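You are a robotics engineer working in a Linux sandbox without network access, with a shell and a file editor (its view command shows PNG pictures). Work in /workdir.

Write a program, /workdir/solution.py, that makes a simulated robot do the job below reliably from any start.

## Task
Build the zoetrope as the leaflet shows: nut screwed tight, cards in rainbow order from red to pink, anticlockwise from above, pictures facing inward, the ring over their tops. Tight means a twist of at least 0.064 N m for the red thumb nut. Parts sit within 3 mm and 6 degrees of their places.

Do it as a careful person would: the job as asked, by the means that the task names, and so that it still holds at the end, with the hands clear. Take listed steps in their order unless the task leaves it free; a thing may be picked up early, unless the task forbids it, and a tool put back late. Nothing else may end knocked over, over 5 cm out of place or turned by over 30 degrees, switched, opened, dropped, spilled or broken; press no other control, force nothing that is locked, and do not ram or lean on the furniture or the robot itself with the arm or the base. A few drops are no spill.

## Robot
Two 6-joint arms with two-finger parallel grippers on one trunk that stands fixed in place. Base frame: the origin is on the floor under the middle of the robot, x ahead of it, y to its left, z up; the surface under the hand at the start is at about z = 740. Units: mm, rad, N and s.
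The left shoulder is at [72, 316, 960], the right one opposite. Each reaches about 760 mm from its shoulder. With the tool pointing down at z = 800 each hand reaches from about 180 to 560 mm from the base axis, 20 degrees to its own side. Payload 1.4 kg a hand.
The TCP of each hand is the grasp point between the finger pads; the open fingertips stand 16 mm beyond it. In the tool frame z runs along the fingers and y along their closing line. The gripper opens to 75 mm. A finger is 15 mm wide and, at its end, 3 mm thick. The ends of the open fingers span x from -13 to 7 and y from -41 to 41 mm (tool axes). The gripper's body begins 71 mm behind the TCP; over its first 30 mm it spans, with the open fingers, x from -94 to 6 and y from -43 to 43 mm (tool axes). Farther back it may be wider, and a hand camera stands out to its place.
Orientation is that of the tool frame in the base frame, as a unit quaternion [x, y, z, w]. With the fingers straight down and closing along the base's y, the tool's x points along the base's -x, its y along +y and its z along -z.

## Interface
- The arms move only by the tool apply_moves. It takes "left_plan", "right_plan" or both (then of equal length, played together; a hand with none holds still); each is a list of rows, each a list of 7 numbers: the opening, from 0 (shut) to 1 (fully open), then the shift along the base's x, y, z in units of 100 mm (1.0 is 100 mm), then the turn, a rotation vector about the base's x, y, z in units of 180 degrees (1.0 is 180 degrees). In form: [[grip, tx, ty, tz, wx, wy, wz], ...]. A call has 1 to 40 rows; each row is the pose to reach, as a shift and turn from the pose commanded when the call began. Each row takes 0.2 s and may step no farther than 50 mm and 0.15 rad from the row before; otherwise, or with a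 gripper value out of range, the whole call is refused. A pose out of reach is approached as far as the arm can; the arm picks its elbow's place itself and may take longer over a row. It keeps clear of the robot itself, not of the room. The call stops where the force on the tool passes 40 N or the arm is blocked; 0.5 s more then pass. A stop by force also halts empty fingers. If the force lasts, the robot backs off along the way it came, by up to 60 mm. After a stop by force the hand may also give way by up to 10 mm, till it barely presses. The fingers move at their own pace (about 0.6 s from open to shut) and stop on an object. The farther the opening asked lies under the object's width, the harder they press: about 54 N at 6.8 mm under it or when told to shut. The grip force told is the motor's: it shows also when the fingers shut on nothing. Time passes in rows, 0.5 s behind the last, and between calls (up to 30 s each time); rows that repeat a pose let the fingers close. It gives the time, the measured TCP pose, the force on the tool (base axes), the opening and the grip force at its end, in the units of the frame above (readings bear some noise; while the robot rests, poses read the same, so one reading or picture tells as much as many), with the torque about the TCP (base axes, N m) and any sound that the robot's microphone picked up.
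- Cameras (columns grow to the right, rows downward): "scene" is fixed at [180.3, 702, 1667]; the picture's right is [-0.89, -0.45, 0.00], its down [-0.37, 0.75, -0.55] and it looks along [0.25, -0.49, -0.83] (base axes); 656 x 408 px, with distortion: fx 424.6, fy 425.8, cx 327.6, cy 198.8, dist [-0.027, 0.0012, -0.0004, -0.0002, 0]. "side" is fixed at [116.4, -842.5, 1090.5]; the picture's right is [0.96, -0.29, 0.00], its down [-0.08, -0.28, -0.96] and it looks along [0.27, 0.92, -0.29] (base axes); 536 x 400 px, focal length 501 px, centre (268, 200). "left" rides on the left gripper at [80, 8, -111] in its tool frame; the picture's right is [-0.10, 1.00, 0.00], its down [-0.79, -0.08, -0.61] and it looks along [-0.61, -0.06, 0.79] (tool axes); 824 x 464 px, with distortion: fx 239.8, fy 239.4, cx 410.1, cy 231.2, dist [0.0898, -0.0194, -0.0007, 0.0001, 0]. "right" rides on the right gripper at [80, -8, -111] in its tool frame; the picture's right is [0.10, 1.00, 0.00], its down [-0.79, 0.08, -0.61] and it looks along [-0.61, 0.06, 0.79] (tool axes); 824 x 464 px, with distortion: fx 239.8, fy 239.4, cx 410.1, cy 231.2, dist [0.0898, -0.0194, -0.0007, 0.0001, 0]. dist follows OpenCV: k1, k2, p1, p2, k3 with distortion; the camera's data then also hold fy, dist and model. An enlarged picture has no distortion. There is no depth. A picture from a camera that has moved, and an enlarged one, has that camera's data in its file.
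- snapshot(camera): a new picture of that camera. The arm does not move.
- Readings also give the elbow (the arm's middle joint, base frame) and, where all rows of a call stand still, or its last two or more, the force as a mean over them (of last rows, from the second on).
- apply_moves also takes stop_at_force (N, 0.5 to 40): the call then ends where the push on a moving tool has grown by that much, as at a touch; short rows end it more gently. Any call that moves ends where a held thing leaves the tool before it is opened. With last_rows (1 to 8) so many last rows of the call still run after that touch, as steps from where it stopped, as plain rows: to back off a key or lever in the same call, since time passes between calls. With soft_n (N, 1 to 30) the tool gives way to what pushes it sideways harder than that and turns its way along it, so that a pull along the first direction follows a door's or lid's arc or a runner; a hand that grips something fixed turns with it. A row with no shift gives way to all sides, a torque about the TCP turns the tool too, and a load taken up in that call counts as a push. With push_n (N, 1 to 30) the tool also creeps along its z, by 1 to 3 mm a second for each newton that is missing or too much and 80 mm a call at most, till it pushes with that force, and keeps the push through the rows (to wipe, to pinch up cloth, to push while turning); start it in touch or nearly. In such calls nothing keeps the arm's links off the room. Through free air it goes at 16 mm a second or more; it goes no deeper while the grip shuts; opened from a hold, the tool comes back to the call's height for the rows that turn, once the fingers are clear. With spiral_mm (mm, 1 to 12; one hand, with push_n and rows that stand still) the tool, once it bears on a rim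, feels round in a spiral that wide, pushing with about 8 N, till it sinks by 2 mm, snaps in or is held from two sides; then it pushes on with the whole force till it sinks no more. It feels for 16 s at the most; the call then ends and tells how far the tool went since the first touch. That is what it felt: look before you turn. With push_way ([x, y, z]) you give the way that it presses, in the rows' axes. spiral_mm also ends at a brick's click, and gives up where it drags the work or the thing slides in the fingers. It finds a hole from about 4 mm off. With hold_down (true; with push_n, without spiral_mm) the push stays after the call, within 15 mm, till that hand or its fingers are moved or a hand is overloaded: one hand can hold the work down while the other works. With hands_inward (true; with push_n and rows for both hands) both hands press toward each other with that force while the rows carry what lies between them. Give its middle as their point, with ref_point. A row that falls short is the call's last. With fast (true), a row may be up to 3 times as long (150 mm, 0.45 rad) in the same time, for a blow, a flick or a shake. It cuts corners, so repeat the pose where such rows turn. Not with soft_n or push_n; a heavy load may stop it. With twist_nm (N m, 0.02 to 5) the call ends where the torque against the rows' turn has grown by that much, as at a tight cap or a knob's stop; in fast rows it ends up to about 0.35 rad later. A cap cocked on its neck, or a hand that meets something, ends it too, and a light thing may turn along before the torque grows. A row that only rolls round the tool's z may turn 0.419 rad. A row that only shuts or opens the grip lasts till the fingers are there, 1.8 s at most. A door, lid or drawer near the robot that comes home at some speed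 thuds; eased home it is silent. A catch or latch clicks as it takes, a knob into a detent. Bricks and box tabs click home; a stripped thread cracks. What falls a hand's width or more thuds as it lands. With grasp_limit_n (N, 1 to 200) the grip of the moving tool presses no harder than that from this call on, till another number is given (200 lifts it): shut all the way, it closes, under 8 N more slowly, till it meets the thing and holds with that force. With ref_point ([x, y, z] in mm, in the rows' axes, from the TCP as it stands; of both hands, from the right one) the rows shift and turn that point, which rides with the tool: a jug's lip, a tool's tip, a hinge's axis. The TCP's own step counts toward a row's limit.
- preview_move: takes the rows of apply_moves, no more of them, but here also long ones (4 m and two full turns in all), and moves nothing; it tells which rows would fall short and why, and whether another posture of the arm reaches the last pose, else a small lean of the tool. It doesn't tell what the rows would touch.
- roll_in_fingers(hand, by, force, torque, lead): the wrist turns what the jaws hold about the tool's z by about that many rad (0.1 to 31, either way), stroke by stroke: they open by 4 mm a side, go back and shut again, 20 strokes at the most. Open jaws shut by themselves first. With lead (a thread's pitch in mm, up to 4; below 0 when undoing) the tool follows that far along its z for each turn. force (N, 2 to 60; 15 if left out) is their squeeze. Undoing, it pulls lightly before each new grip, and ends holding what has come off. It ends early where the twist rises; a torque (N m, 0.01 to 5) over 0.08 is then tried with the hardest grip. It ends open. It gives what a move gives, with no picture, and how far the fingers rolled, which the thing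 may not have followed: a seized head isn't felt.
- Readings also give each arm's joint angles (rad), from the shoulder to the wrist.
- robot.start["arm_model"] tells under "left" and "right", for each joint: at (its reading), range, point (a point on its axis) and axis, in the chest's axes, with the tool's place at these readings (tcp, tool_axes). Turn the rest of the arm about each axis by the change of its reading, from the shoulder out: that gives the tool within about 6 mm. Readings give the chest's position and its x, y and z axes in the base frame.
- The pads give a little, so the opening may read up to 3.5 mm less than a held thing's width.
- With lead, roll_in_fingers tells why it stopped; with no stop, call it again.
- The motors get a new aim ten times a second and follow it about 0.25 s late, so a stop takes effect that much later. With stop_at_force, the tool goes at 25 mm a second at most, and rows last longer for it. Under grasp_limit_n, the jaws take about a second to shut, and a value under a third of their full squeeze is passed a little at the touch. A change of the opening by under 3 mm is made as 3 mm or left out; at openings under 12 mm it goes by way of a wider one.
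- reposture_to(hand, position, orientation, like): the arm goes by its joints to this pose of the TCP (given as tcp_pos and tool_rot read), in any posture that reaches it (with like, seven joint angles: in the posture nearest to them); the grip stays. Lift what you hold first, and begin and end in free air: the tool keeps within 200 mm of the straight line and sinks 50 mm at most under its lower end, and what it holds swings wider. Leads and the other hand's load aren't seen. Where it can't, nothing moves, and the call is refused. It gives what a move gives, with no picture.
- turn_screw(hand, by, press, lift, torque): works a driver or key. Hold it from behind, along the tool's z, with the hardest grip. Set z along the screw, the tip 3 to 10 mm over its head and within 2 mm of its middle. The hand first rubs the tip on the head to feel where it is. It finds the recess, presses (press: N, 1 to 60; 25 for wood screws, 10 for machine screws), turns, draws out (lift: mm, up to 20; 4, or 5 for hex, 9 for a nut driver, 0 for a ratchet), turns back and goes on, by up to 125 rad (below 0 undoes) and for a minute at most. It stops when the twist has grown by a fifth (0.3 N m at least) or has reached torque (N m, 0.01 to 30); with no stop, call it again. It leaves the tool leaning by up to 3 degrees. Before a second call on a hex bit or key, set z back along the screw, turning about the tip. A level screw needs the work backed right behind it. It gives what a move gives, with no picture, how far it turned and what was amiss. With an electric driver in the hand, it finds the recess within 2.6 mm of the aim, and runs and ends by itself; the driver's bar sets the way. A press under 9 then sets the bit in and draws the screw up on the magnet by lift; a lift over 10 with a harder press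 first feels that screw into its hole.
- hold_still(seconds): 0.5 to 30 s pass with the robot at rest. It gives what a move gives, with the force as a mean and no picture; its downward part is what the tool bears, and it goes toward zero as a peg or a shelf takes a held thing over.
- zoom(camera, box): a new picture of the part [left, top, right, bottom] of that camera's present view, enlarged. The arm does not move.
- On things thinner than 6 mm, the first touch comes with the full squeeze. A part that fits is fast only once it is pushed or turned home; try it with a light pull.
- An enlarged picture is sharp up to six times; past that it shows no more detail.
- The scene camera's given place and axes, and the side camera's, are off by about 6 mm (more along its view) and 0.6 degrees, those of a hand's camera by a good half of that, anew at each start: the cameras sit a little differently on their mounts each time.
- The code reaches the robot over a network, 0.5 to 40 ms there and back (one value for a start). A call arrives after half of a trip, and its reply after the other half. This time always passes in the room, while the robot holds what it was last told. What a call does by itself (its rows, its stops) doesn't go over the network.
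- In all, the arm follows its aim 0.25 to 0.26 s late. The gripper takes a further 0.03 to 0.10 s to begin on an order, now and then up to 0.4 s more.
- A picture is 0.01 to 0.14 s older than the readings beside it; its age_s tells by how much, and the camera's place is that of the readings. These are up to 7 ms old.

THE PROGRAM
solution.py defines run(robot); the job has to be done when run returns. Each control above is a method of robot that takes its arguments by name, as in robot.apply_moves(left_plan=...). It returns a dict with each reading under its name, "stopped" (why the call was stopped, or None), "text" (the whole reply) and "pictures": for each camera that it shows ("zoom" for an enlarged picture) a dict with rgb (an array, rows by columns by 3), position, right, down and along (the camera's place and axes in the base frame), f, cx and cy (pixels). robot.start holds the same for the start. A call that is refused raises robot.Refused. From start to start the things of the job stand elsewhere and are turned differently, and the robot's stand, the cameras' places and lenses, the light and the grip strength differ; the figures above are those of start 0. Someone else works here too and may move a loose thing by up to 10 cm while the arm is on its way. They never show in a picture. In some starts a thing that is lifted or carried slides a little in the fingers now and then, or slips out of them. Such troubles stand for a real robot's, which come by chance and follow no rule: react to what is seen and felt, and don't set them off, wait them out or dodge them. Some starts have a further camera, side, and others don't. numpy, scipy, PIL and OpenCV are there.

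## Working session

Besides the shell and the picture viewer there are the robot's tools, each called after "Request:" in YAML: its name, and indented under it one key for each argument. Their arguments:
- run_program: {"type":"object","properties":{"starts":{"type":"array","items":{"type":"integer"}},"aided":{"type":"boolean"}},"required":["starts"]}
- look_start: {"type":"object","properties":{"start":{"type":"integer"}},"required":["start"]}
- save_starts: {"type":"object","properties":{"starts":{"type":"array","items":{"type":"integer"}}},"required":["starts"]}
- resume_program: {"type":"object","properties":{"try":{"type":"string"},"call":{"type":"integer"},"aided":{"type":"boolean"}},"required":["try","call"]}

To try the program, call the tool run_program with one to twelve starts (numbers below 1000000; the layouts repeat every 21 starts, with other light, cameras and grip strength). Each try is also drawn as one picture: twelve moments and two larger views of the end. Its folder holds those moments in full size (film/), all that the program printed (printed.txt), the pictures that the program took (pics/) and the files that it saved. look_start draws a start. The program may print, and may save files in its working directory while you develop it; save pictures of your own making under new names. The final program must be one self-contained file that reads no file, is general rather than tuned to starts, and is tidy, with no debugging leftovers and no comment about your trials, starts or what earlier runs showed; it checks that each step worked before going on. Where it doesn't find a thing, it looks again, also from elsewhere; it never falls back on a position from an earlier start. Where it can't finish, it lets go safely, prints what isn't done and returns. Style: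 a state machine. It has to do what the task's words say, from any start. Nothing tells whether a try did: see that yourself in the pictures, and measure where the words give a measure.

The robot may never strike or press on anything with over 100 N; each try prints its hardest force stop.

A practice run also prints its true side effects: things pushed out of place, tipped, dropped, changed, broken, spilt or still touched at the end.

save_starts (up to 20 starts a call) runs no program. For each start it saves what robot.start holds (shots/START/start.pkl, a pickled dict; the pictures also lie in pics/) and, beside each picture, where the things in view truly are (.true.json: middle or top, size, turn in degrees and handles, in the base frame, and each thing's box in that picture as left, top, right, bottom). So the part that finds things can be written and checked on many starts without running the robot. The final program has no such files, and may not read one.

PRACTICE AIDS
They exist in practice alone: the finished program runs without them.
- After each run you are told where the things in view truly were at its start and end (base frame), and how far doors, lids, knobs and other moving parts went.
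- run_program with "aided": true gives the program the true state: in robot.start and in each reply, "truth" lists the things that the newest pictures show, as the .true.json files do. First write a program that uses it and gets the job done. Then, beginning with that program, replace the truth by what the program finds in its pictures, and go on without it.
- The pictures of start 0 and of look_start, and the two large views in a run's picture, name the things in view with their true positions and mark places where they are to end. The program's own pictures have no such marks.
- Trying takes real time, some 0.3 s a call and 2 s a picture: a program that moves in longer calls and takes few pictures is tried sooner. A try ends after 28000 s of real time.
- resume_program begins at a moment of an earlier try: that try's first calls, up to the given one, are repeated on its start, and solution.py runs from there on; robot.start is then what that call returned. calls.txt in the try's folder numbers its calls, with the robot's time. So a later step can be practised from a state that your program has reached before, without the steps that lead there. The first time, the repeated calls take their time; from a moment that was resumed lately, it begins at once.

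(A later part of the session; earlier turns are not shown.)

```bash
cd /workdir; cat src/58_workshop.py
```

```text
# ---------------------------------------------------------------- the stack, and bringing parts to it

# Heights over the table at which the parts come to rest on the spindle, in the order of their mounting.
SPINDLE_SEATS = (40.0, 52.0, 92.0, 104.5)
TURNTABLE_SEAT, UPPER_COLLAR_SEAT, NUT_SEAT = SPINDLE_SEATS[1:]
CARD_TOP = TURNTABLE_SEAT + DISC_TOP - SLOT_DEPTH + CARD_SIZE[2]
RING_SEAT = 128.7
MOUNTING_TILTS = {"collar": (0, 10, 20, 30), "turntable": (20, 30), "nut": (0,), "ring": (0, 10, 20, 30)}
CARD_TILTS, PULLING_LEANS, HAULING_LEANS = (0, 12, 24), (0, 3), range(0, 40, 4)
DRUM = lathe((72, 70), (72, CARD_TOP))
# How far from its place a rack may be left.
RACK_LEEWAY = 36
CARD_ORDER = ("blue", "teal", "green", "yellow", "purple", "pink", "red", "orange")
CARD_DIP = 8 * DEG
# How far from its base an arm can turn the nut, and draw a card at best.
NUT_REACH, CARD_REACH = 445, 585


def card_tool(mouth, hold, along, across, height, dip):
    """The tool pose that has a card's corner on the camera's side at a place in a slot, and lowest by `dip`."""
    corner = math.copysign(CARD_SIZE[0] / 2, hold[0, 0])
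    place = (corner - math.copysign(1, corner) * along, across, height)
    return mouth @ frame(place, turn((0, math.copysign(dip, corner), 0))) @ frame((-corner, 0, 0)) @ inverse(hold)


class Workshop(Hands):
    """Knows what has been built, and gets each further part into a hand that can mount it."""

    site, first_slot = None, 0

    def part(self, name):
        return self.named(name)[0]

    @property
    def stack(self):
        return self.part("stand").group if self.room is not None else []

    @property
    def anchor(self):
        """The part of the stack that is best seen."""
        if not self.waiting_cards():
            return self.part("nut")
        return self.part("turntable" if self.part("turntable") in self.stack else "stand")

    def axis(self, height):
        """The point of the spindle at a height over the table."""
        return carry(self.part("stand").pose, height * UP)

    def loose(self, *names):
        """The parts of these kinds that are still to be mounted: one in hand first, then the nearest."""
        return sorted((thing for thing in self.things if thing.name in names and thing not in self.stack),
                      key=lambda thing: (not self.holder(thing), apart(thing.place, self.axis(0))))

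    def waiting_cards(self):
        return sorted(self.loose("card"), key=lambda card: CARD_ORDER.index(card.colour))

    def look_at_stack(self, arm):
        self.confirm(arm, self.anchor)

    # -- the round parts

    def choose_site(self):
        """A place for the stand that both arms reach and that few things are near."""
        left, right = self.arms
        racks = np.vstack([rack.surface + (left.base - rack.place) * max(0, 1 - reach / left.distance(rack.place))
                           for rack in self.named("rack") for reach in (510, 999)])
        parts = self.loose(*MOUNTING_TILTS)

        def cost(place):
            room = np.linalg.norm(racks[:, :2] - place[:2], axis=1).min()
            gaps = [apart(place, thing.place) - thing.kind.outer for thing in parts]
            return (3 * max(0, left.distance(place) - 420) + 50 * max(0, left.distance(place) - NUT_REACH + 10)
                    + 2 * max(0, right.distance(place) - 500) + 10 * max(0, 105 - room) + max(0, 150 - room)
                    + sum(60 * (gap < 80) + 25 * (gap < 120) for gap in gaps) + 0.2 * left.distance(place))

        self.site = min((place for place in self.places(70, 2) if 370 < place[0] < 530 and -40 < place[1] < 220), key=cost)

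    def outlook(self, thing):
        """Obstacles round a part at the time when it is mounted, those apart from the stack, and the stack's place."""
        stand, beside = self.part("stand"), self.obstacles([thing, *self.stack])
        middle = self.site if self.off_site() else stand.place
        shapes = [stand.kind.surface]
        if thing.name != "turntable" and not (len(self.stack) == 1 and thing is self.loose("collar")[0]):
            shapes.append(KINDS["turntable"].surface + TURNTABLE_SEAT * UP)
        if thing.name == "ring":
            shapes.append(DRUM)
        return np.vstack([beside, np.vstack(shapes) + middle]), beside, middle

    def off_site(self):
        """Whether the stand is away from its site and can still be carried there."""
        return len(self.stack) <= 2 and (self.site is None or apart(self.part("stand").place, self.site) > 12)

    def mounting(self, thing, pose):
        """A grasp that mounts a part which lies at a pose, or None."""
        around, beside, middle = self.outlook(thing)
        if self.elbow_room(thing, pose[:3, 3], around) < 10:
            return None
        seat, lift = (RING_SEAT, 29) if thing.name == "ring" else (UPPER_COLLAR_SEAT, 36)
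        arms = [arm for arm in self.nearest_arms(pose[:3, 3]) if thing.name != "nut" or arm.distance(middle) < NUT_REACH]
        grasps = self.distinct_grasps(arms, thing, pose, MOUNTING_TILTS[thing.name], around)
        return self.reaching(grasps, middle + seat * UP, lift, beside)

    def prepare(self, thing):
        """Brings a part to where it can be taken for mounting, and returns the grasp for that."""
        for _ in range(5):
            grasp = self.mounting(thing, thing.resting)
            if grasp:
                return grasp
            self.bring(thing)
        raise Trouble(f"the {thing.label} cannot be made ready")

    def fetch(self, thing):
        """Gets a part into a hand for mounting, and returns that arm."""
        self.set_aside(thing)
        if not self.holder(thing):
            self.pick(self.prepare(thing))
        return self.holder(thing)

    def takings(self, thing, pose):
        """All ways to take a part that lies at a pose."""
        return self.distinct_grasps(self.nearest_arms(pose[:3, 3]), thing, pose, ALL_TILTS, self.obstacles(thing.group))

    def free_places(self, thing, obstacles):
        """Places where a part can lie, the nearest first."""
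        return sorted((place for place in self.places(max(thing.kind.outer + 5, 35))
                       if self.elbow_room(thing, place, obstacles) > 25), key=lambda place: apart(place, thing.place))

    def bring(self, thing):
        """Carries a part to a place from which it can be mounted, else nearer to one."""
        grasps, around = list(self.takings(thing, thing.resting)), self.obstacles([thing])
        if not grasps:
            return self.draw_near(thing)
        places = [place for place in self.free_places(thing, np.vstack([around, self.outlook(thing)[0]]))
                  if apart(place, thing.place) > 15]

        def suits(place):
            outward = (place - self.nearest_arms(place)[0].base) * (0.03, 0.03, 0)
            return self.mounting(thing, frame(place + outward)) and self.mounting(thing, frame(place))

        def remoteness(place):
            return max(arm.distance(place) for arm in self.arms)

        halfway = sorted((place for place in places if remoteness(place) < remoteness(thing.place) - 30), key=remoteness)
        for place in itertools.chain(filter(suits, places), halfway):
            grasp = self.reaching(grasps, place, 20, around)
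            if grasp:
                self.pick(grasp)
                return self.put(grasp.arm, place)
        raise Trouble(f"there is no better place for the {thing.label}")

    def draw_near(self, thing):
        """Drags a part by the shortest way to where a hand can take it."""
        arm, around = self.nearest_arms(thing.place)[0], self.obstacles([thing])
        for length, aside in itertools.product(range(30, 150, 15) if thing.name in DRAG_EDGES else (), (0, 20, -20, 40, -40)):
            shift = turn((0, 0, arm.bearing(thing.place) + aside * DEG)) @ (-length, 0, 0)
            hook = self.hook(arm, thing, shift, around)
            if hook is not None and any(self.takings(thing, shifted(thing.resting, 0.7 * shift))):
                return self.drag(arm, thing, hook, shift)
        raise Trouble(f"the {thing.label} is out of reach")

    def set_aside(self, keep=None):
        """Sets down whatever a hand holds but `keep`, at the nearest free place."""
        for arm in self.arms:
            if arm.load and arm.load is not keep:
                around = self.obstacles()
                place = next((place for place in self.free_places(arm.load, around)
                              if self.setting(arm, arm.load, arm.hold, place, 20, around) is not None), None)
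                if place is None:
                    raise Trouble(f"there is no room to set the {arm.load.label} down")
                self.put(arm, place)

    # -- the cards

    def slot_of(self, card):
        """The mouth of the slot that a card belongs in, in the turntable's frame."""
        return slot_pose(self.first_slot + list(RAINBOW).index(card.colour))

    def mouth(self, card, spin=0.0):
        """The same in the room, with the turntable turned on by an angle."""
        return self.part("turntable").pose @ upright(0, 0, 0, spin) @ self.slot_of(card)

    def card_grasps(self, card):
        """The ways to draw a card out of its slot, the upright ones first."""
        return sorted(self.grasps(self.nearest_arms(card.place)[0], card, level(card.pose), CARD_TILTS,
                                  self.obstacles([card]), (0,) if card in self.stack else PULLING_LEANS),
                      key=lambda grasp: grasp.lean)

    def serving(self, grasps, spin=0.0):
        """The first of the grasps that brings its card into its slot, or None."""
        beside = self.obstacles(self.stack)
        for grasp in grasps:
            mouth = self.mouth(grasp.thing, spin)
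            poses = [card_tool(mouth, grasp.hold, 2.5, across, 20, CARD_DIP) for across in (-25, 0)]
            home = card_tool(mouth, grasp.hold, 0, 0, -SLOT_DEPTH, 0)
            if self.workable(grasp.arm, poses + [home, home @ frame(-20 * UP)], 14, beside):
                return grasp
        return None

    def served_in_a_row(self, choices, spin):
        """How many of the next cards, each with its choice of grasps, go in with the turntable turned by an angle."""
        return len(list(itertools.takewhile(lambda grasps: self.serving(grasps, spin), choices)))

    # -- racks that are too far

    def rack_goals(self, arm, rack, home):
        """Poses in which a rack's cards can be drawn and from which it can be pushed home, the nearest first."""
        cards = [card for card in self.waiting_cards() if card in rack.group]
        now, later = self.obstacles(rack.group), np.vstack([self.obstacles([rack] + self.named("card")), DRUM + self.axis(0)])
        toward = np.sign(carry(inverse(home), arm.base)[1])
        outward = (rack.place - arm.base) * (8, 8, 0) / arm.distance(rack.place)
        options = itertools.product(range(-48, 49, 12), range(-24, 200, 8), (0, 8, -8, 16, -16))
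        for along, across, yaw in sorted(options, key=lambda o: math.hypot(1.3 * o[0], o[1]) + abs(o[2])):
            goal = home @ upright(0, 0, 0, yaw * DEG) @ frame((along, toward * across, 0))
            poses = [shifted(goal, outward) @ inverse(rack.pose) @ card.pose for card in cards]
            if (abs(along) < 25 + across / 5 and all(arm.distance(pose[:3, 3]) < CARD_REACH for pose in poses)
                    and all(self.gap(rack.kind.solids, blend(rack.pose, goal, share), now) > 8
                            for share in np.linspace(1, 0.2, 5))
                    and all(any(self.grasps(arm, card, pose, CARD_TILTS, now if card is cards[0] else later,
                                            PULLING_LEANS[-1:])) for card, pose in zip(cards, poses))
                    and (math.hypot(along, across) < RACK_LEEWAY - 3
                         or self.push_tilt(arm, goal, home[:3, 3], later) is not None)):
                yield goal

    def draw_rack(self, rack, home):
        """Hauls a rack by the card that has to lean least, to where all its cards can be drawn."""
        arm, around = self.nearest_arms(rack.place)[0], self.obstacles(rack.group)
        handles = sorted((grasp for card in rack.group[1:]
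                          for grasp in self.grasps(arm, card, card.pose, CARD_TILTS, around, HAULING_LEANS)),
                         key=lambda grasp: grasp.lean + apart(grasp.thing.place, rack.place) / 1000)
        for goal in self.rack_goals(arm, rack, home) if handles else ():
            for grasp in handles:
                poses = grasp.hauling(goal)
                if self.workable(arm, poses[::-4] + [backed(poses[-1], grasp.thing)], span(grasp.thing), around):
                    return self.haul(grasp, goal)
        raise Trouble("a rack cannot be brought within reach")
```

```bash
cd /workdir; cat src/20_picture.py src/25_shapes.py
```

```text
# ---------------------------------------------------------------- pictures and edges

# Ways in which the colour changes when an outline is crossed outward. Weights that sum
# to zero act on logarithms, so shadows and colour casts do not show in them.
LIGHTER = np.array([1, 1, 1]) / 3
WARMER = np.array([1.0, 0, -1])
LESS_RED = np.array([-1.0, 1, 0])
WIDEST_VIEW = 1.8
# The squared number of spreads beyond which a fit is not believed.
UNLIKELY = 22


class Picture:
    """A picture from a hand camera, with its lens and its pose."""

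    def __init__(self, data):
        self.image = cv2.GaussianBlur(data["rgb"].astype(np.float32), (0, 0), 0.7)
        self.height, self.width = self.image.shape[:2]
        self.read_pose = frame(data["position"], nearest_rotation([data[k] for k in ("right", "down", "along")]).T)
        self.focal = np.array([data["f"], data.get("fy", data["f"])])
        self.centre = np.array([data["cx"], data["cy"]]) - 0.5
        self.distortion = data.get("dist", [0] * 5)

    def locate(self):
        """Works out the true pose and what the hand hides, by the arm's present calibration."""
        in_tool = self.arm.camera_in_tool()
        self.tool = self.arm.tool(self.joints)
        self.pose = self.tool @ in_tool
        self.blind, self.screens = [], []
        for corners in finger_corners(self.opening) + [body_corners(self.opening)]:
            seen = carry(inverse(in_tool), corners)
            self.blind.append(Hull(seen[:, :2] / seen[:, 2:]))

    def screened_by(self, things, subject=None):
        """Leaves out from now on what these things hide. The subject's main body hides nothing."""
        self.screens = [(solid, inverse(thing.pose) @ self.pose) for thing in things
                        for solid in thing.kind.solids[thing.kind.bodies if thing is subject else 0:]]
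        return self

    def pixels(self, seen):
        """Pixel positions of points in the camera's frame."""
        depth = np.maximum(seen[..., 2], 1.0)
        x, y = seen[..., 0] / depth, seen[..., 1] / depth
        k1, k2, p1, p2, k3 = self.distortion
        r2 = x * x + y * y
        capped = np.minimum(r2, WIDEST_VIEW ** 2)
        gain = 1 + capped * (k1 + capped * (k2 + capped * k3))
        bent = [x * gain + 2 * p1 * x * y + p2 * (r2 + 2 * x * x), y * gain + p1 * (r2 + 2 * y * y) + 2 * p2 * x * y]
        return np.stack(bent, -1) * self.focal + self.centre

    def pixel_of(self, point):
        return self.pixels(carry(inverse(self.pose), point))

    def on_table(self, pixel, z=TABLE + 8):
        """The point at a height that shows at a pixel."""
        slopes = np.zeros(2)
        for _ in range(20):
            slopes += (pixel - self.pixels(np.r_[slopes, 1] * 100)) / self.focal * 0.8
        ray = self.pose[:3, :3] @ np.r_[slopes, 1]
        return self.pose[:3, 3] + ray * (z - self.pose[2, 3]) / min(ray[2], -0.05)

    def shows(self, seen, margin=0.015):
        """Which points in the camera's frame are in the picture and not behind the hand."""
        slopes = seen[..., :2] / np.maximum(seen[..., 2:], 1.0)
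        pixels = self.pixels(seen)
        shown = (seen[..., 2] > 20) & (np.linalg.norm(slopes, axis=-1) < WIDEST_VIEW)
        shown &= ((pixels > 3) & (pixels < (self.width - 4, self.height - 4))).all(-1)
        for hull in self.blind if margin is not None else []:
            shown &= hull.distance(slopes) > margin
        for solid, camera in self.screens:
            shown &= ~solid.hides(camera[:3, 3], carry(camera, seen), 1.2)
        return shown

    def sample(self, pixels):
        grid = pixels.reshape(len(pixels), -1, 2).astype(np.float32)
        colours = cv2.remap(self.image, grid, None, cv2.INTER_LINEAR, borderMode=cv2.BORDER_REPLICATE)
        return colours.reshape(*pixels.shape[:-1], 3)

    def colours(self, points):
        """Logarithmic colours at points of the room, and which of them are in view."""
        seen = carry(inverse(self.pose), points)
        return np.log(self.sample(self.pixels(seen)) + 6), self.shows(seen)

    def edge_offsets(self, pixels, normals, change, reach):
        """Distance to the best edge along each normal, and that edge's strength."""
        places = np.arange(-reach - 1.5, reach + 1.51, 0.5)
        across = pixels[:, None] + places[None, :, None] * normals[:, None]
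        along = (normals[:, ::-1] * (1, -1))[:, None]
        profile = sum(self.sample(across + k * along) for k in (-1, 0, 1)) / 3
        if abs(change.sum()) < 1e-6:
            signal = np.log(profile + 10) @ change
        else:
            signal = profile @ change
            signal /= np.abs(signal).max(1, keepdims=True) + 10
        slope, places = (signal[:, 3:] - signal[:, :-3]) / 1.5, (places[3:] + places[:-3]) / 2
        before, peak, after = slope[:, :-2], slope[:, 1:-1], slope[:, 2:]
        strength = np.where((peak >= before) & (peak >= after), peak, 0)
        offsets = places[1:-1] + 0.25 * (before - after) / np.minimum(before - 2 * peak + after, -1e-9)
        best = np.arange(len(pixels)), np.argmax(strength * np.exp(-0.5 * (places[1:-1] / (1.2 * reach)) ** 2), 1)
        return offsets[best], strength[best]


class Outline:
    """Points on an edge of a thing, their tangents, a point on the inner side, and the colour change."""

    def __init__(self, points, tangents, inner, change):
        self.points, self.change = np.array(points, float), change
        self.tangents = np.broadcast_to(np.array(tangents, float), self.points.shape)
        self.inner = np.broadcast_to(np.array(inner, float), self.points.shape)

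    def only(self, keep):
        return Outline(self.points[keep], self.tangents[keep], self.inner[keep], self.change)


def joined(outlines):
    parts = [np.vstack([getattr(o, key) for o in outlines]) for key in ("points", "tangents", "inner")]
    return Outline(*parts, outlines[0].change)


def segment(start, end, count, inner, change, margin=0.1):
    start, end = np.array(start, float), np.array(end, float)
    shares = np.linspace(margin, 1 - margin, count)[:, None] if count > 1 else np.array([[0.5]])
    return Outline(start + shares * (end - start), (end - start) / np.linalg.norm(end - start), inner, change)


def ring_points(radius, z, count, phase=0.0):
    angles = phase + (np.arange(count) + 0.5) * 2 * math.pi / count
    return np.c_[radius * np.cos(angles), radius * np.sin(angles), np.broadcast_to(z, count)]


def circle(radius, z, count, change):
    points = ring_points(radius, z, count)
    return Outline(points, np.cross(UP, points) / radius, (0, 0, z), change)


def turned(profile, eye, count, change):
    """Contour of a turned shape. Its profile runs up the outside, as corners (radius, z)."""
    profile, parts = np.array(profile, float), []
    spokes = ring_points(1, 0, count, heading(eye))
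    runs = np.diff(profile, axis=0)
    normals = [run[1] * spokes - run[0] * UP for run in runs / np.linalg.norm(runs, axis=1)[:, None]]
    for (radius, z), before, after in zip(profile[1:], normals, normals[1:]):
        points = radius * spokes + z * UP
        on_contour = ((eye - points) * before).sum(1) * ((eye - points) * after).sum(1) < 0
        parts.append(Outline(points, np.cross(UP, spokes), points - before - after, change).only(on_contour))
    return joined(parts)


def box_contour(size, eye, counts, change, odd_face=None):
    """Contour of a box that stands on the origin, leaving out a face of another colour."""
    half = np.array(size) / 2
    middle, parts = half * UP, []
    faces = {(axis, side): side * half[axis] * np.eye(3)[axis] for axis in range(3) for side in (-1, 1)}
    shown = [(axis, side) for axis, side in faces
             if side * (eye - middle)[axis] > half[axis] and (axis, side) != odd_face]
    for face, other in itertools.product(shown, faces):
        if other not in shown and other[0] != face[0]:
            axis = 3 - face[0] - other[0]
            point, run = middle + faces[face] + faces[other], faces[axis, 1]
            parts.append(segment(point - run, point + run, counts[axis], middle + faces[face], change,
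                                 0.05 if half[axis] > 5 else 0.35))
    return joined(parts)


class Sighting:
    """Points of one thing, and the lines in one picture on which they were seen."""

    def __init__(self, picture, points, targets, normals, expected=0):
        self.picture, self.expected = picture, expected
        self.points, self.targets, self.normals = points, targets, normals

    @classmethod
    def of_edges(cls, picture, in_camera, outlines, reach, margin=0.015):
        found, expected = [(np.zeros((0, 3)), np.zeros((0, 2)), np.zeros((0, 2)))], 0
        for outline in outlines(inverse(in_camera)[:3, 3]):
            outline = outline.only(picture.shows(carry(in_camera, outline.points), margin))
            if not len(outline.points):
                continue
            expected += len(outline.points)
            pixels, ahead, inner = (picture.pixels(carry(in_camera, p)) for p in (
                outline.points, outline.points + 0.2 * outline.tangents, outline.inner))
            normals = (ahead - pixels)[:, ::-1] * (1, -1)
            normals /= np.linalg.norm(normals, axis=1)[:, None] + 1e-9
            normals *= np.sign(((pixels - inner) * normals).sum(1))[:, None]
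            offsets, strength = picture.edge_offsets(pixels, normals, outline.change, reach)
            keep = strength > 0.018
            found.append((outline.points[keep], (pixels + offsets[:, None] * normals)[keep], normals[keep]))
        return cls(picture, *(np.vstack(part) for part in zip(*found)), expected)

    @classmethod
    def of_middle(cls, picture, pixel):
        return cls(picture, np.array([8 * UP] * 2), np.array([pixel] * 2), np.eye(2))

    def misses(self, in_camera, shift=0.0):
        return ((self.picture.pixels(carry(in_camera, self.points) + shift) - self.targets) * self.normals).sum(1)

    def normal_equations(self, in_camera, tolerance):
        """Robust least squares for a small motion of the thing in its own frame."""
        misses = self.misses(in_camera)
        slopes = np.stack([self.misses(in_camera, 0.05 * in_camera[:3, k]) - misses for k in range(3)], 1) / 0.05
        jacobian = np.c_[slopes, np.cross(self.points, slopes)]
        weights = 1 / (1 + (misses / tolerance) ** 2) ** 2 / (1 + len(misses) / 30) / max(0.4, tolerance / 2) ** 2
        return jacobian.T @ (jacobian * weights[:, None]), jacobian.T @ (misses * weights)

    def pulled(self, in_camera, step, prior, tolerances):
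        """The small motion of the thing that suits the lines best, starting from `step`."""
        for tolerance in tolerances:
            matrix, vector = self.normal_equations(in_camera @ nudge(step), tolerance)
            step = step - np.linalg.solve(matrix + prior, vector + prior @ step)
        return step

    def hits(self, in_camera, within):
        return int((np.abs(self.misses(in_camera)) < within).sum())


def firmness(spread, pivot):
    """Weights against small motions of a thing whose pose is good to `spread` at a point of it."""
    scaled = into_frame(frame(pivot)) / np.array(spread, float)[:, None]
    return scaled.T @ scaled


class Fit:
    """Pose of a thing by its edges, from a guess that is good to `spread` along the thing's axes.

    The edges are sought within `reach` mm of the guess, then of places round it. `shown` is
    the number of their points that are in view, and `share` the part of these that was met.
    """

    def __init__(self, picture, guess, outlines, spread, reach, margin=0.015, camera=None, pivot=(0, 0, 0)):
        in_camera = inverse(picture.pose if camera is None else camera) @ guess
        middle = np.vstack([outline.points for outline in outlines(inverse(in_camera)[:3, 3])]).mean(0)
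        scale = picture.focal[0] / np.linalg.norm(carry(in_camera, middle))
        prior, self.share = firmness(spread, pivot), -1.0
        for start in [np.zeros(3), *ring_points(reach, 0, 8, math.pi / 8)]:
            step = np.r_[start @ in_camera[:3, :3], 0, 0, 0]
            for pixels in np.geomspace(max(3.0, reach * scale * (0.6 if start.any() else 1)), 2.5, 5):
                sighting = Sighting.of_edges(picture, in_camera @ nudge(step), outlines, pixels, margin)
                step = sighting.pulled(in_camera, step, prior, (pixels, pixels / 2, pixels / 3))
            share = sighting.hits(in_camera @ nudge(step), max(1.2, 0.3 * scale)) / max(8, sighting.expected)
            if not start.any() or (share > self.share + 0.08 and step @ prior @ step < UNLIKELY):
                self.pose, self.step, self.share, self.shown = guess @ nudge(step), step, share, sighting.expected
            if self.share > 0.85:
                break


def finger_outlines(opening):
    """Contour of both fingers as their own camera sees them."""
    parts = []
    for side in (-1, 1):
        def at(x, thick, z):
            return x, side * (opening / 2 + thick), z
        runs = [(at(5.44, 0.6, TIP), at(5.44, 2.2, TIP), 3), (at(5.44, 2.78, TIP), at(5.37, 7.67, -11.2), 10),
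                (at(5.37, 7.67, -11.2), at(5.45, 21.73, -45), 8), (at(4.5, 0, TIP), at(-6, 0, 15.9), 5),
                (at(-7.05, 0, 15.87), at(-30.3, 0.52, -12), 10)]
        parts += [segment(a, b, count, at(0, 2, -5), LIGHTER) for a, b, count in runs]
    return lambda eye: [joined(parts)]


# ---------------------------------------------------------------- the parts' shapes
# Each part's frame has its origin under its middle and z up. A card's picture faces its y.

SLOT_APOTHEM, SLOT_LENGTH, SLOT_WIDTH, SLOT_DEPTH, DISC_TOP = 67.1, 46.6, 3.2, 15.0, 17.9
RACK_SIZE, RACK_SLOTS, RACK_FLOOR, RACK_PLAY = (270.0, 50.0, 18.0), (-99.0, -33.0, 33.0, 99.0), 5.0, 7 * DEG
CARD_SIZE = (46.0, 2.75, 85.0)
SPINDLE_TIP = 115.0


def stand_outlines(eye):
    return [turned([(0, 0), (60.8, 0), (62, 1.2), (62, 12.4), (60.8, 13.6), (14, 28)], eye, 144, -WARMER)]


def turntable_outlines(eye):
    return [turned([(0, 0), (76, 0), (77, 1), (77, 16.8), (75.9, 17.9), (0, 17.9)], eye, 48, WARMER)]


def slot_pose(index):
    """A slot's mouth in the turntable's frame, turned as its card is to stand."""
    return upright(0, 0, DISC_TOP, index * math.pi / 4) @ upright(SLOT_APOTHEM, 0, 0, math.pi / 2)


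def slot_outlines(indices):
    corners = np.array([(-1, -1, 0), (1, -1, 0), (1, 1, 0), (-1, 1, 0)]) * (SLOT_LENGTH / 2, SLOT_WIDTH / 2, 0)
    outline = joined([segment(*carry(slot_pose(index), corners[[i, i - 1]]), (2, 8)[i % 2], slot_pose(index)[:3, 3],
                              LIGHTER, (0.35, 0.04)[i % 2]) for index in indices for i in range(4)])
    return lambda eye: [outline]


def ring_outlines(eye):
    return [turned([(68, 0), (79, 0), (79.5, 0.5), (79.5, 15), (78.5, 16), (59.5, 16), (58.6, 15.1), (58.6, 0),
                    (68, 0)], eye, 48, LIGHTER)]


def collar_outlines(eye):
    return [turned([(0, 0), (10.1, 0), (10.75, 0.65), (10.75, 11.35), (10.1, 12), (0, 12)], eye, 24, -WARMER)]


def nut_outlines(eye):
    return [turned([(0, 4.7), (13.35, 4.7), (13.35, 12.9), (12.65, 14), (0, 14)], eye, 64, LESS_RED)]


def rack_outlines(eye):
    return [box_contour(RACK_SIZE, eye, (16, 4, 2), -WARMER)]


def card_outlines(change):
    return lambda eye: [box_contour(CARD_SIZE, eye, (10, 3, 16), change, (1, 1))]


def drum(*profile):
    """A convex turned shape, given its corners as (radius, z)."""
    return Hull(np.vstack([ring_points(1.02 * radius, z, 16) for radius, z in profile]))


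def block(length, width, height):
    return Hull(box_corners((-length / 2, length / 2), (-width / 2, width / 2), (0, height)))


def hoop(inner, outer, height):
    """A ring as convex pieces."""
    rims = [ring_points(radius, z, 12) for radius in (inner, 1.03 * outer) for z in (0, height)]
    return [Hull([rim[i - k] for rim in rims for k in (0, 1)]) for i in range(12)]


def lathe(*profile):
    """Points on a turned shape, given its corners as (radius, z)."""
    points = []
    for start, end in zip(profile, profile[1:]):
        for radius, z in np.linspace(start, end, 2 + int(math.dist(start, end) / 8)):
            points.append(ring_points(radius, z, max(6, int(radius))))
    return np.vstack(points)


def slab(length, width, height):
    """Points on the top and the sides of a box that stands on the origin."""
    spans = [np.linspace(low, high, 2 + int((high - low) / 8))
             for low, high in ((-length / 2, length / 2), (-width / 2, width / 2), (0, height))]
    points = box_corners(*spans)
    return points[(np.abs(points) >= np.array([length / 2, width / 2, height]) - 0.01).any(1)]


class Kind:
    """How a kind of thing looks and how it is held.

    The first `bodies` of its solids carry its outlines. The fingers close on `width`,
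    with their tips at the height `floor`.
    """

    def __init__(self, material, radii, outlines, surface, solids, width=0.0, floor=0.0, bodies=1):
        self.material, (self.inner, self.outer) = material, radii
        self.outlines, self.surface, self.solids, self.bodies = outlines, surface, solids, bodies
        self.width, self.floor = width, floor
        self.height = surface[:, 2].max()
        self.corners = np.vstack([solid.corners for solid in solids])


KINDS = {
    "stand": Kind("wood", (0, 62), stand_outlines,
                  lathe((62, 0), (62, 13), (14, 28), (14, 40), (4, 40), (4, SPINDLE_TIP)),
                  [drum((62, 0), (62, 13), (14, 28)), drum((14, 28), (14, 40)), drum((4, 40), (4, SPINDLE_TIP))],
                  8, 75),
    "turntable": Kind("white", (0, 77), turntable_outlines, lathe((77, 0), (77, 18), (16, 18), (16, 40), (4, 40)),
                      [drum((77, 0), (77, 18)), drum((16, 18), (16, 40))], 32, 22),
    "ring": Kind("black", (58, 80), ring_outlines, lathe((58, 0), (58, 16), (80, 16), (80, 0)),
                 hoop(58, 80, 16), 21, 3, bodies=12),
    "collar": Kind("brass", (3, 11), collar_outlines, lathe((11, 0), (11, 12), (4, 12)),
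                   [drum((11, 0), (11, 12))], 22, 3),
    "nut": Kind("red", (0, 14), nut_outlines, lathe((9, 0), (14, 4), (14, 14), (3, 14)),
                [drum((9, 0), (14, 4), (14, 14))], 28, 4),
    "rack": Kind("wood", (0, 137), rack_outlines, slab(*RACK_SIZE), [block(*RACK_SIZE)]),
    "card": Kind(None, (0, 23), None, slab(*CARD_SIZE), [block(*CARD_SIZE)], 3, 65),
}


class Thing:
    """A thing and its pose. The things of one `group` stand on each other and move as one."""

    def __init__(self, name, pose):
        self.name, self.kind, self.pose = name, KINDS[name], pose
        self.label, self.colour, self.group = name, None, [self]

    @property
    def place(self):
        return self.pose[:3, 3]

    @property
    def resting(self):
        """Its pose, with its group set upright on the table."""
        base = self.group[0].pose
        return level(base, TABLE) @ inverse(base) @ self.pose

    @property
    def surface(self):
        return carry(self.pose, self.kind.surface)

    def move_to(self, pose):
        motion = pose @ inverse(self.pose)
        for member in self.group:
            member.pose = motion @ member.pose

    def leave(self):
        if self is not self.group[0]:
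            self.group.remove(self)
            self.group = [self]

    def join(self, other, pose):
        """Comes to stand on another thing, at a pose in that one's frame."""
        self.leave()
        self.pose, self.group = other.pose @ pose, other.group
        self.group.append(self)
```

```bash
cd /workdir; cat src/30_chart.py; cat dev/tr.sh; cat dev/main.py; cat runs/041_start23/printed.txt | head -30
```

```text
# ---------------------------------------------------------------- finding things by colour

CELL = 3.0
GRID = np.stack(np.broadcast_arrays(np.arange(240, 830, CELL)[:, None], np.arange(-560, 800, CELL), TABLE + 8), -1)
# From logarithms of red, green and blue to a tone: red over green, green over blue, brightness.
TO_TONE = np.array([[1, -1, 0], [0, 1, -1], [1 / 3, 1 / 3, 1 / 3]]).T
# Tones of the materials against the table's: lower and upper bounds.
MATERIALS = {
    "table": ((-0.05, -0.09, -0.8), (0.06, 0.09, 0.5)),
    "wood": ((0.14, 0.10, -0.8), (0.42, 0.48, 0.6)),
    "brass": ((0.04, 0.42, -1.6), (0.42, 2.5, 0.6)),
    "red": ((0.55, -0.6, -1.6), (2.5, 0.2, 0.5)),
    "white": ((-0.2, -0.36, -0.6), (-0.05, -0.13, 0.9)),
    "black": ((-0.25, -0.55, -3.0), (0.02, -0.12, -0.65)),
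}


def table_tone(tones, start):
    """The commonest tone near a first guess."""
    centre = np.array(start[:2])
    for width in (0.15, 0.1, 0.06, 0.04, 0.03):
        weights = np.exp(-0.5 * ((tones[:, :2] - centre) ** 2).sum(1) / width ** 2) + 1e-12
        centre = weights @ tones[:, :2] / weights.sum()
    return np.r_[centre, np.percentile(tones[weights >= 0.5 * weights.max(), 2], 60)]


def is_made_of(material, tones):
    low, high = MATERIALS[material]
    return ((tones > low) & (tones < high)).all(-1)


def annulus(inner, outer):
    span = np.arange(-math.ceil(outer / CELL), math.ceil(outer / CELL) + 1) * CELL
    radii = np.hypot(span[:, None], span)
    return ((radii >= inner) & (radii <= outer)).astype(np.float32)


def peaks(score, least, spacing):
    """Places and heights of the highest separate peaks."""
    score, found = score.copy(), []
    while score.max() > least and len(found) < 6:
        place = GRID[np.unravel_index(score.argmax(), score.shape)]
        distances = np.linalg.norm(GRID - place, axis=-1)
        top = (distances < spacing / 2) & (score > 0.92 * score.max())
        found.append((GRID[top].mean(0), float(score.max())))
        score[distances < spacing] = 0
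    return found


class Chart:
    """A picture laid flat on the table, sorted by material."""

    def __init__(self, picture, height=0.0):
        colours, self.shown = picture.colours(GRID + height * UP)
        self.tones = colours @ TO_TONE
        middle = self.shown & (GRID[..., 0] > 320) & (GRID[..., 0] < 640)
        rays = picture.pose[:3, 3] - GRID
        self.steepness = (rays[..., 2] / np.linalg.norm(rays, axis=-1)) ** 4
        if middle.sum() > 300:
            picture.arm.table_tone = table_tone(self.tones[middle][::3], picture.arm.table_tone)
        self.tones -= picture.arm.table_tone

    def share(self, material, kernel):
        """The material's share under a kernel, and how much of the kernel is in view."""
        kernel = kernel / kernel.sum()
        matter = (is_made_of(material, self.tones) & self.shown).astype(np.float32)
        total, seen = (cv2.filter2D(m, -1, kernel, borderType=cv2.BORDER_CONSTANT)
                       for m in (matter, self.shown.astype(np.float32)))
        return total / np.maximum(seen, 0.05), seen

    def find(self, kind, least, bare=True):
        """Where a round thing lies, on the bare table or among others."""
        material, inner, outer = kind.material, kind.inner, kind.outer
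        inside, seen = self.share(material, annulus(inner, outer))
        around, around_seen = self.share("table", annulus(outer + 12, outer + 24))
        beyond = self.share(material, annulus(outer + 2, outer + 14))[0]
        score = (inside - beyond) * (np.clip(around / 0.6, 0, 1) ** 2 if bare else 1)
        score *= np.clip(seen / 0.7, 0, 1) * np.clip(around_seen / 0.5, 0, 1)
        return peaks(score, least, max(24.0, 1.5 * outer))


def table_room(pictures, things):
    """For each cell, how far it is from the table's edge and from whatever else is on it but the things."""
    charts = [Chart(picture, -8.0) for picture in pictures]
    weights = [chart.shown * chart.steepness for chart in charts]
    bare = sum(w * is_made_of("table", chart.tones) for w, chart in zip(weights, charts)) > 0.4 * sum(weights) + 1e-3
    bare = cv2.morphologyEx(bare.astype(np.uint8), cv2.MORPH_OPEN, np.ones((5, 5), np.uint8))
    _, labels, sizes, _ = cv2.connectedComponentsWithStats(bare)
    main = np.argwhere((sizes[:, cv2.CC_STAT_AREA] > 1500)[labels] & (bare > 0))
    top = cv2.fillConvexPoly(np.zeros_like(bare), cv2.convexHull(main[:, ::-1].astype(np.int32)), 1)
    for thing in things:
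        local = np.abs(carry(inverse(thing.pose), GRID)[..., :2])
        if thing.name == "rack":
            bare |= (local < np.array(RACK_SIZE[:2]) / 2 + 45).all(-1)
        else:
            bare |= np.linalg.norm(local, axis=-1) < thing.kind.outer + 25
    usable = cv2.morphologyEx(bare, cv2.MORPH_CLOSE, np.ones((9, 9), np.uint8)) & top
    return cv2.distanceTransform(np.pad(usable, 1), cv2.DIST_L2, 5)[1:-1, 1:-1] * CELL


# ---------------------------------------------------------------- telling the cards apart

# The cards in rainbow order, with their tones against white.
RAINBOW = {"red": (1.1, 0.13), "orange": (0.64, 1.07), "yellow": (0.21, 1.3), "green": (-0.59, 0.68),
           "teal": (-0.87, 0.0), "blue": (-0.3, -0.55), "purple": (0.5, -0.75), "pink": (0.5, -0.2)}
WHITE = np.array([-0.1, -0.22])
FACE = box_corners(np.arange(-15, 16, 3), (0,), np.arange(21, 80, 2))


def read_face(card, pictures, things):
    """A card's tone, and a number that is above zero if its picture faces its y."""
    readings, weights = [np.zeros(3)], [1e-9]
    for picture in pictures:
        colours, shown = picture.screened_by(things, card).colours(carry(card.pose, FACE))
        if shown.mean() > 0.9:
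            eye = carry(inverse(card.pose), picture.pose[:3, 3]) - FACE.mean(0)
            tones = (colours[shown] @ TO_TONE - picture.arm.table_tone)[:, :2] - WHITE
            strength = np.linalg.norm(tones, axis=1)
            pictured = np.median(strength) < 0.55 * np.percentile(strength, 96)
            side = np.sign(eye[1]) * (1 if pictured else -1)
            readings.append(np.r_[tones[strength >= np.percentile(strength, 93)].mean(0), side])
            weights.append((1e5 * abs(eye[1]) / np.linalg.norm(eye) ** 3) ** 3)
    reading = np.average(readings, 0, weights)
    return reading[:2], reading[2]


def name_cards(cards, pictures, things):
    """Gives each card its colour and turns its frame to its picture."""
    tones, sides = zip(*(read_face(card, pictures, things) for card in cards))
    misses = np.linalg.norm(np.array(tones)[:, None] - np.array(list(RAINBOW.values())), axis=-1)
    for index, choice in zip(*linear_sum_assignment(misses ** 2)):
        card, colour = cards[index], list(RAINBOW)[choice]
        if misses[index, choice] > 0.6 * np.linalg.norm(RAINBOW[colour]) or abs(sides[index]) < 0.3:
            raise Trouble(f"the {colour} card is not clearly seen")
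        card.colour, card.label = colour, colour + " card"
        card.pose = card.pose @ upright(0, 0, 0, 0 if sides[index] > 0 else math.pi)


def card_change(colour):
    """How the colour changes from a card to the pale things behind it."""
    change = np.linalg.solve(TO_TONE.T, np.r_[np.array([0.1, 0.15]) - RAINBOW[colour], 0])
    return 1.2 * change / np.linalg.norm(change)


# ---------------------------------------------------------------- a card seen edge on

def first_step(picture, pixels, change, least):
    """The first sharp change of colour along a line of pixels half a pixel apart, or None."""
    across = (pixels[-1] - pixels[0])[::-1] * (1, -1) / math.dist(pixels[-1], pixels[0])
    profile = np.log(picture.sample(pixels[:, None] + np.outer((-2, 0, 2), across)).mean(1) + 25)
    sharp = (profile[10:-6] - profile[6:-10]) / 2 - (profile[16:] - profile[:-16]) / 8
    strength = np.linalg.norm(sharp, axis=1) if change is None else sharp @ change
    strong = np.flatnonzero(strength > max(least, (0.99 if change is LIGHTER else 0.5) * strength.max()))
    if not len(strong):
        return None
    peak = strong[0] + np.argmax(strength[strong[0]:strong[0] + 12])
    weights = np.clip(strength - 0.6 * strength[peak], 0, None) * (np.abs(np.arange(len(strength)) - peak) < 4)
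    return weights @ pixels[8:-8] / weights.sum()


def card_corners(picture, pose, change):
    """Where the narrow side of a card begins, where it bends into the top, and where the top ends."""
    in_camera = inverse(picture.pose) @ pose
    side, half, top = math.copysign(1, inverse(in_camera)[0, 3]), CARD_SIZE[0] / 2, CARD_SIZE[2]
    runs = [([(half, 50), (half, 0), (half, -34)], change, 0.015),
            ([(half, top - 22), (half, top), (half - 14, top)], LIGHTER, 0.005),
            ([(16 - half, top), (-half, top), (-18 - half, top)], None, 0.04)]
    found = [(np.zeros((0, 3)), np.zeros((0, 2)), np.zeros((0, 2)))]
    for run, sign, least in runs:
        points = np.array([(side * x, 0, z) for x, z in run])
        start, corner, end = picture.pixels(carry(in_camera, points))
        pixels = np.vstack([np.linspace(a, b, max(12, int(2 * math.dist(a, b))), endpoint=False)
                            for a, b in ((start, corner), (corner, end))])
        target = first_step(picture, pixels, sign, least)
        if target is not None and picture.shows(carry(in_camera, points[1:2]), None)[0]:
            found.append((points[1:2], target[None], (end - start)[None] / math.dist(start, end)))
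    return Sighting(picture, *(np.vstack(part) for part in zip(*found)))


def fit_card(picture, card, guesses, across, within, pivot):
    """The best fit of a card by its long edges and its corners.

    `across` is the spread of its shift across its plane and of its lean and turn, `within`
    that of its shift along its width and height and of its turn in its plane.
    """
    change, spread = card_change(card.colour), (1e-3, across[0], 1e-3, across[1], 1e-5, across[2])
    prior, best = firmness((within[0], 1e-3, within[1], 1e-5, within[2], 1e-5), pivot), None
    for guess in guesses:
        pose = Fit(picture, guess, card_outlines(change), spread, 5, 0.005, pivot=pivot).pose
        corners, in_camera = card_corners(picture, pose, change), inverse(picture.pose) @ pose
        step = corners.pulled(in_camera, np.zeros(6), prior / 1000, (60, 60, 60))
        if step @ prior @ step > UNLIKELY:
            step = corners.pulled(in_camera, np.zeros(6), prior, (60, 30, 12, 5, 2, 1))
        fit = Fit(picture, pose @ nudge(step), card_outlines(change), spread, 2, 0.005, pivot=pivot)
        if best is None or fit.share > best.share + 0.15:
            best = fit
        if best.share > 0.75:
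            break
    return best
#!/bin/bash
# tr.sh RUN FROM_CALL TO_CALL : compact trace
awk -v a=$2 -v b=${3:-99999} '{ if (match($0,/\[(call )?[0-9]+/)) {s=substr($0,RSTART,RLENGTH); gsub(/[^0-9]/,"",s); if ($0 !~ /^    [a-z]/) n=s+0} if (n>=a && n<=b) print }' runs/$1/trace.txt | grep -v "^    [a-z]" | sed 's/fit //; s/step //; s/share //; s/  */ /g; s/\[ /[/g; s/ \]/]/g' | awk '/look turntable/{hold=$0; next} /fit_slots/{hold=""} {if(hold!=""){print hold; hold=""} print}' | cut -c1-140

# ---- development driver
import time as _time, sys as _sys
STOP_AT=None; EXPERIMENT=None
def _instrument(robot):
    fi=Fit.__init__
    def fit(s,picture,guess,outlines,spread,reach,*a,**k):
        fi(s,picture,guess,outlines,spread,reach,*a,**k)
        who=_sys._getframe(1).f_code.co_name
        if who=='fit_card': return
        if who in('fit_slots',): return print('   [%d] fit slots share %.2f at'%(robot.n,s.share),s.pose[:3,3],'yaw %.1f'%(heading(s.pose[:3,0])/DEG))
        print('   [%d] fit %s %s step'%(robot.n,who,getattr(outlines,'__qualname__','').split('_')[0]),s.step[:3],s.step[3:]/DEG,'share %.2f'%s.share,'at',s.pose[:3,3])
    Fit.__init__=fit
    fc=fit_card
    def card(picture,c,guesses,*a):
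        r=fc(picture,c,guesses,*a); pose,share,guess=r.pose,r.share,guesses[0]; d=difference(np.eye(4),inverse(guess@frame(a[2]))@pose@frame(a[2]))
        print('   [%d] fit %s %s step'%(robot.n,_sys._getframe(1).f_code.co_name,c.colour),d[:3],d[3:]/DEG,'share %.2f'%share)
        return r
    globals()['fit_card']=card
    def d(x):
        if isinstance(x,(bool,np.bool_,str)): return str(x)
        if isinstance(x,Thing): return x.label
        if isinstance(x,Arm): return x.name
        if isinstance(x,Grasp): return '%s %s tilt%.0f lean%.0f'%(x.arm.name,x.thing.label,math.acos(min(1,-x.hold[2,2]))/DEG,x.lean/DEG)
        if isinstance(x,np.ndarray) and x.shape==(4,4): return 'tilt%.0f'%(math.acos(min(1,-x[2,2]))/DEG) if x[2,2]<0 else 'pose'
        return str(np.round(x,2)) if x is not None and np.size(x)<7 else str(x) if x is None else ''
    def trace(cls,name,head=True):
        f=getattr(cls,name)
        def g(s,*a,**k):
            if head: print(' [%d t=%.0f] %s('%(robot.n,robot.t,name)+', '.join(d(x) for x in a)+')')
            r=f(s,*a,**k)
            arm=getattr(s,'arm',None)
            if isinstance(r,(bool,np.bool_,float)) or name in('touch_down','ring_miss','card_corners','hover'):
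                print('  [%d] %s ->'%(robot.n,name),d(r if not isinstance(r,np.ndarray) else r.ravel()),'lag',difference(arm.aimed,arm.pose)[:3] if arm else '')
            return r
        setattr(cls,name,g)
    for n in('pick','put','drag','find_again','bring','haul','push'): trace(Workshop,n)
    for n in('hover','aim_card','spin_by'): trace(Job,n)
    for n in('let_down','take_in','nut_height','stroke','enter_slot','ring_miss','thread_holds','touch_down','card_corners'): trace(Job,n,False)
    def state(name):
        f=getattr(Job,name)
        def g(s):
            t=_time.process_time()
            try: r=f(s)
            except Trouble:
                print('!! TROUBLE at call',robot.n); raise
            s.state=r; checkpoint(robot,s,'next: %s (cpu %.0f)'%(r,_time.process_time()-t))
            if name=='survey':
                for x in s.shop.things: print('   ',x.label,x.place)
            return 'done' if r==STOP_AT else r
        setattr(Job,name,g)
    for n in 'survey recover find_part check_part place_stand mount_collar mount_turntable start_nut reach_nut tighten_nut take_card insert_card spin_turntable haul_rack return_rack fit_ring lift_ring'.split(): state(n)
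def run(robot):
    robot=Recorder(robot,CHECKPOINT[0] if CHECKPOINT else 0)
    _instrument(robot)
    job=thaw(CHECKPOINT[1],robot) if CHECKPOINT else Job(robot)
    try:
        job.run()
        if EXPERIMENT: EXPERIMENT(job,robot)
    except Exception:
        import traceback
        tb=traceback.format_exc(); print(' '+tb); _bi.print('CRASH', ' | '.join(l.strip() for l in tb.split('\n')[-5:] if l.strip(' ~^'))[:300])
    finally: robot.dump()
tighten_nut: the nut is not between the fingers
insert_card: the blue card does not go into its slot
insert_card: the blue card does not go into its slot
insert_card: the blue card does not go into its slot
insert_card: the blue card does not go into its slot
insert_card: the blue card does not go into its slot
insert_card: the blue card does not go into its slot
insert_card: the blue card does not go into its slot
Not done: the step 'take_card' and those after it.
```

```bash
cd /workdir; grep -n "TROUBLE\|next:" runs/041_start23/trace.txt | head -60
```

```text
3:== checkpoint 41 t=85 next: place_stand (cpu 10)
26:== checkpoint 57 t=109 next: mount_collar (cpu 1)
43:== checkpoint 102 t=147 next: check_part (cpu 1)
47:== checkpoint 104 t=147 next: mount_turntable (cpu 0)
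67:== checkpoint 147 t=208 next: check_part (cpu 3)
70:== checkpoint 148 t=208 next: mount_collar (cpu 0)
92:== checkpoint 186 t=247 next: check_part (cpu 1)
97:== checkpoint 188 t=247 next: start_nut (cpu 0)
161:== checkpoint 276 t=343 next: tighten_nut (cpu 4)
162:!! TROUBLE at call 279
164:== checkpoint 281 t=352 next: reach_nut (cpu 0)
169:== checkpoint 286 t=360 next: tighten_nut (cpu 0)
230:== checkpoint 370 t=508 next: take_card (cpu 3)
231:== checkpoint 370 t=508 next: haul_rack (cpu 0)
238:== checkpoint 387 t=532 next: take_card (cpu 1)
244:== checkpoint 401 t=553 next: insert_card (cpu 1)
359:!! TROUBLE at call 495
366:== checkpoint 505 t=666 next: take_card (cpu 1)
367:== checkpoint 505 t=666 next: insert_card (cpu 0)
486:!! TROUBLE at call 602
488:== checkpoint 604 t=760 next: take_card (cpu 0)
489:== checkpoint 604 t=760 next: insert_card (cpu 0)
620:!! TROUBLE at call 709
622:== checkpoint 711 t=849 next: take_card (cpu 0)
623:== checkpoint 711 t=849 next: insert_card (cpu 0)
750:!! TROUBLE at call 813
752:== checkpoint 815 t=939 next: take_card (cpu 0)
753:== checkpoint 815 t=939 next: insert_card (cpu 0)
888:!! TROUBLE at call 923
890:== checkpoint 925 t=1030 next: take_card (cpu 0)
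891:== checkpoint 925 t=1030 next: insert_card (cpu 0)
1018:!! TROUBLE at call 1027
1020:== checkpoint 1029 t=1120 next: take_card (cpu 0)
1021:== checkpoint 1029 t=1120 next: insert_card (cpu 0)
1184:!! TROUBLE at call 1158
```

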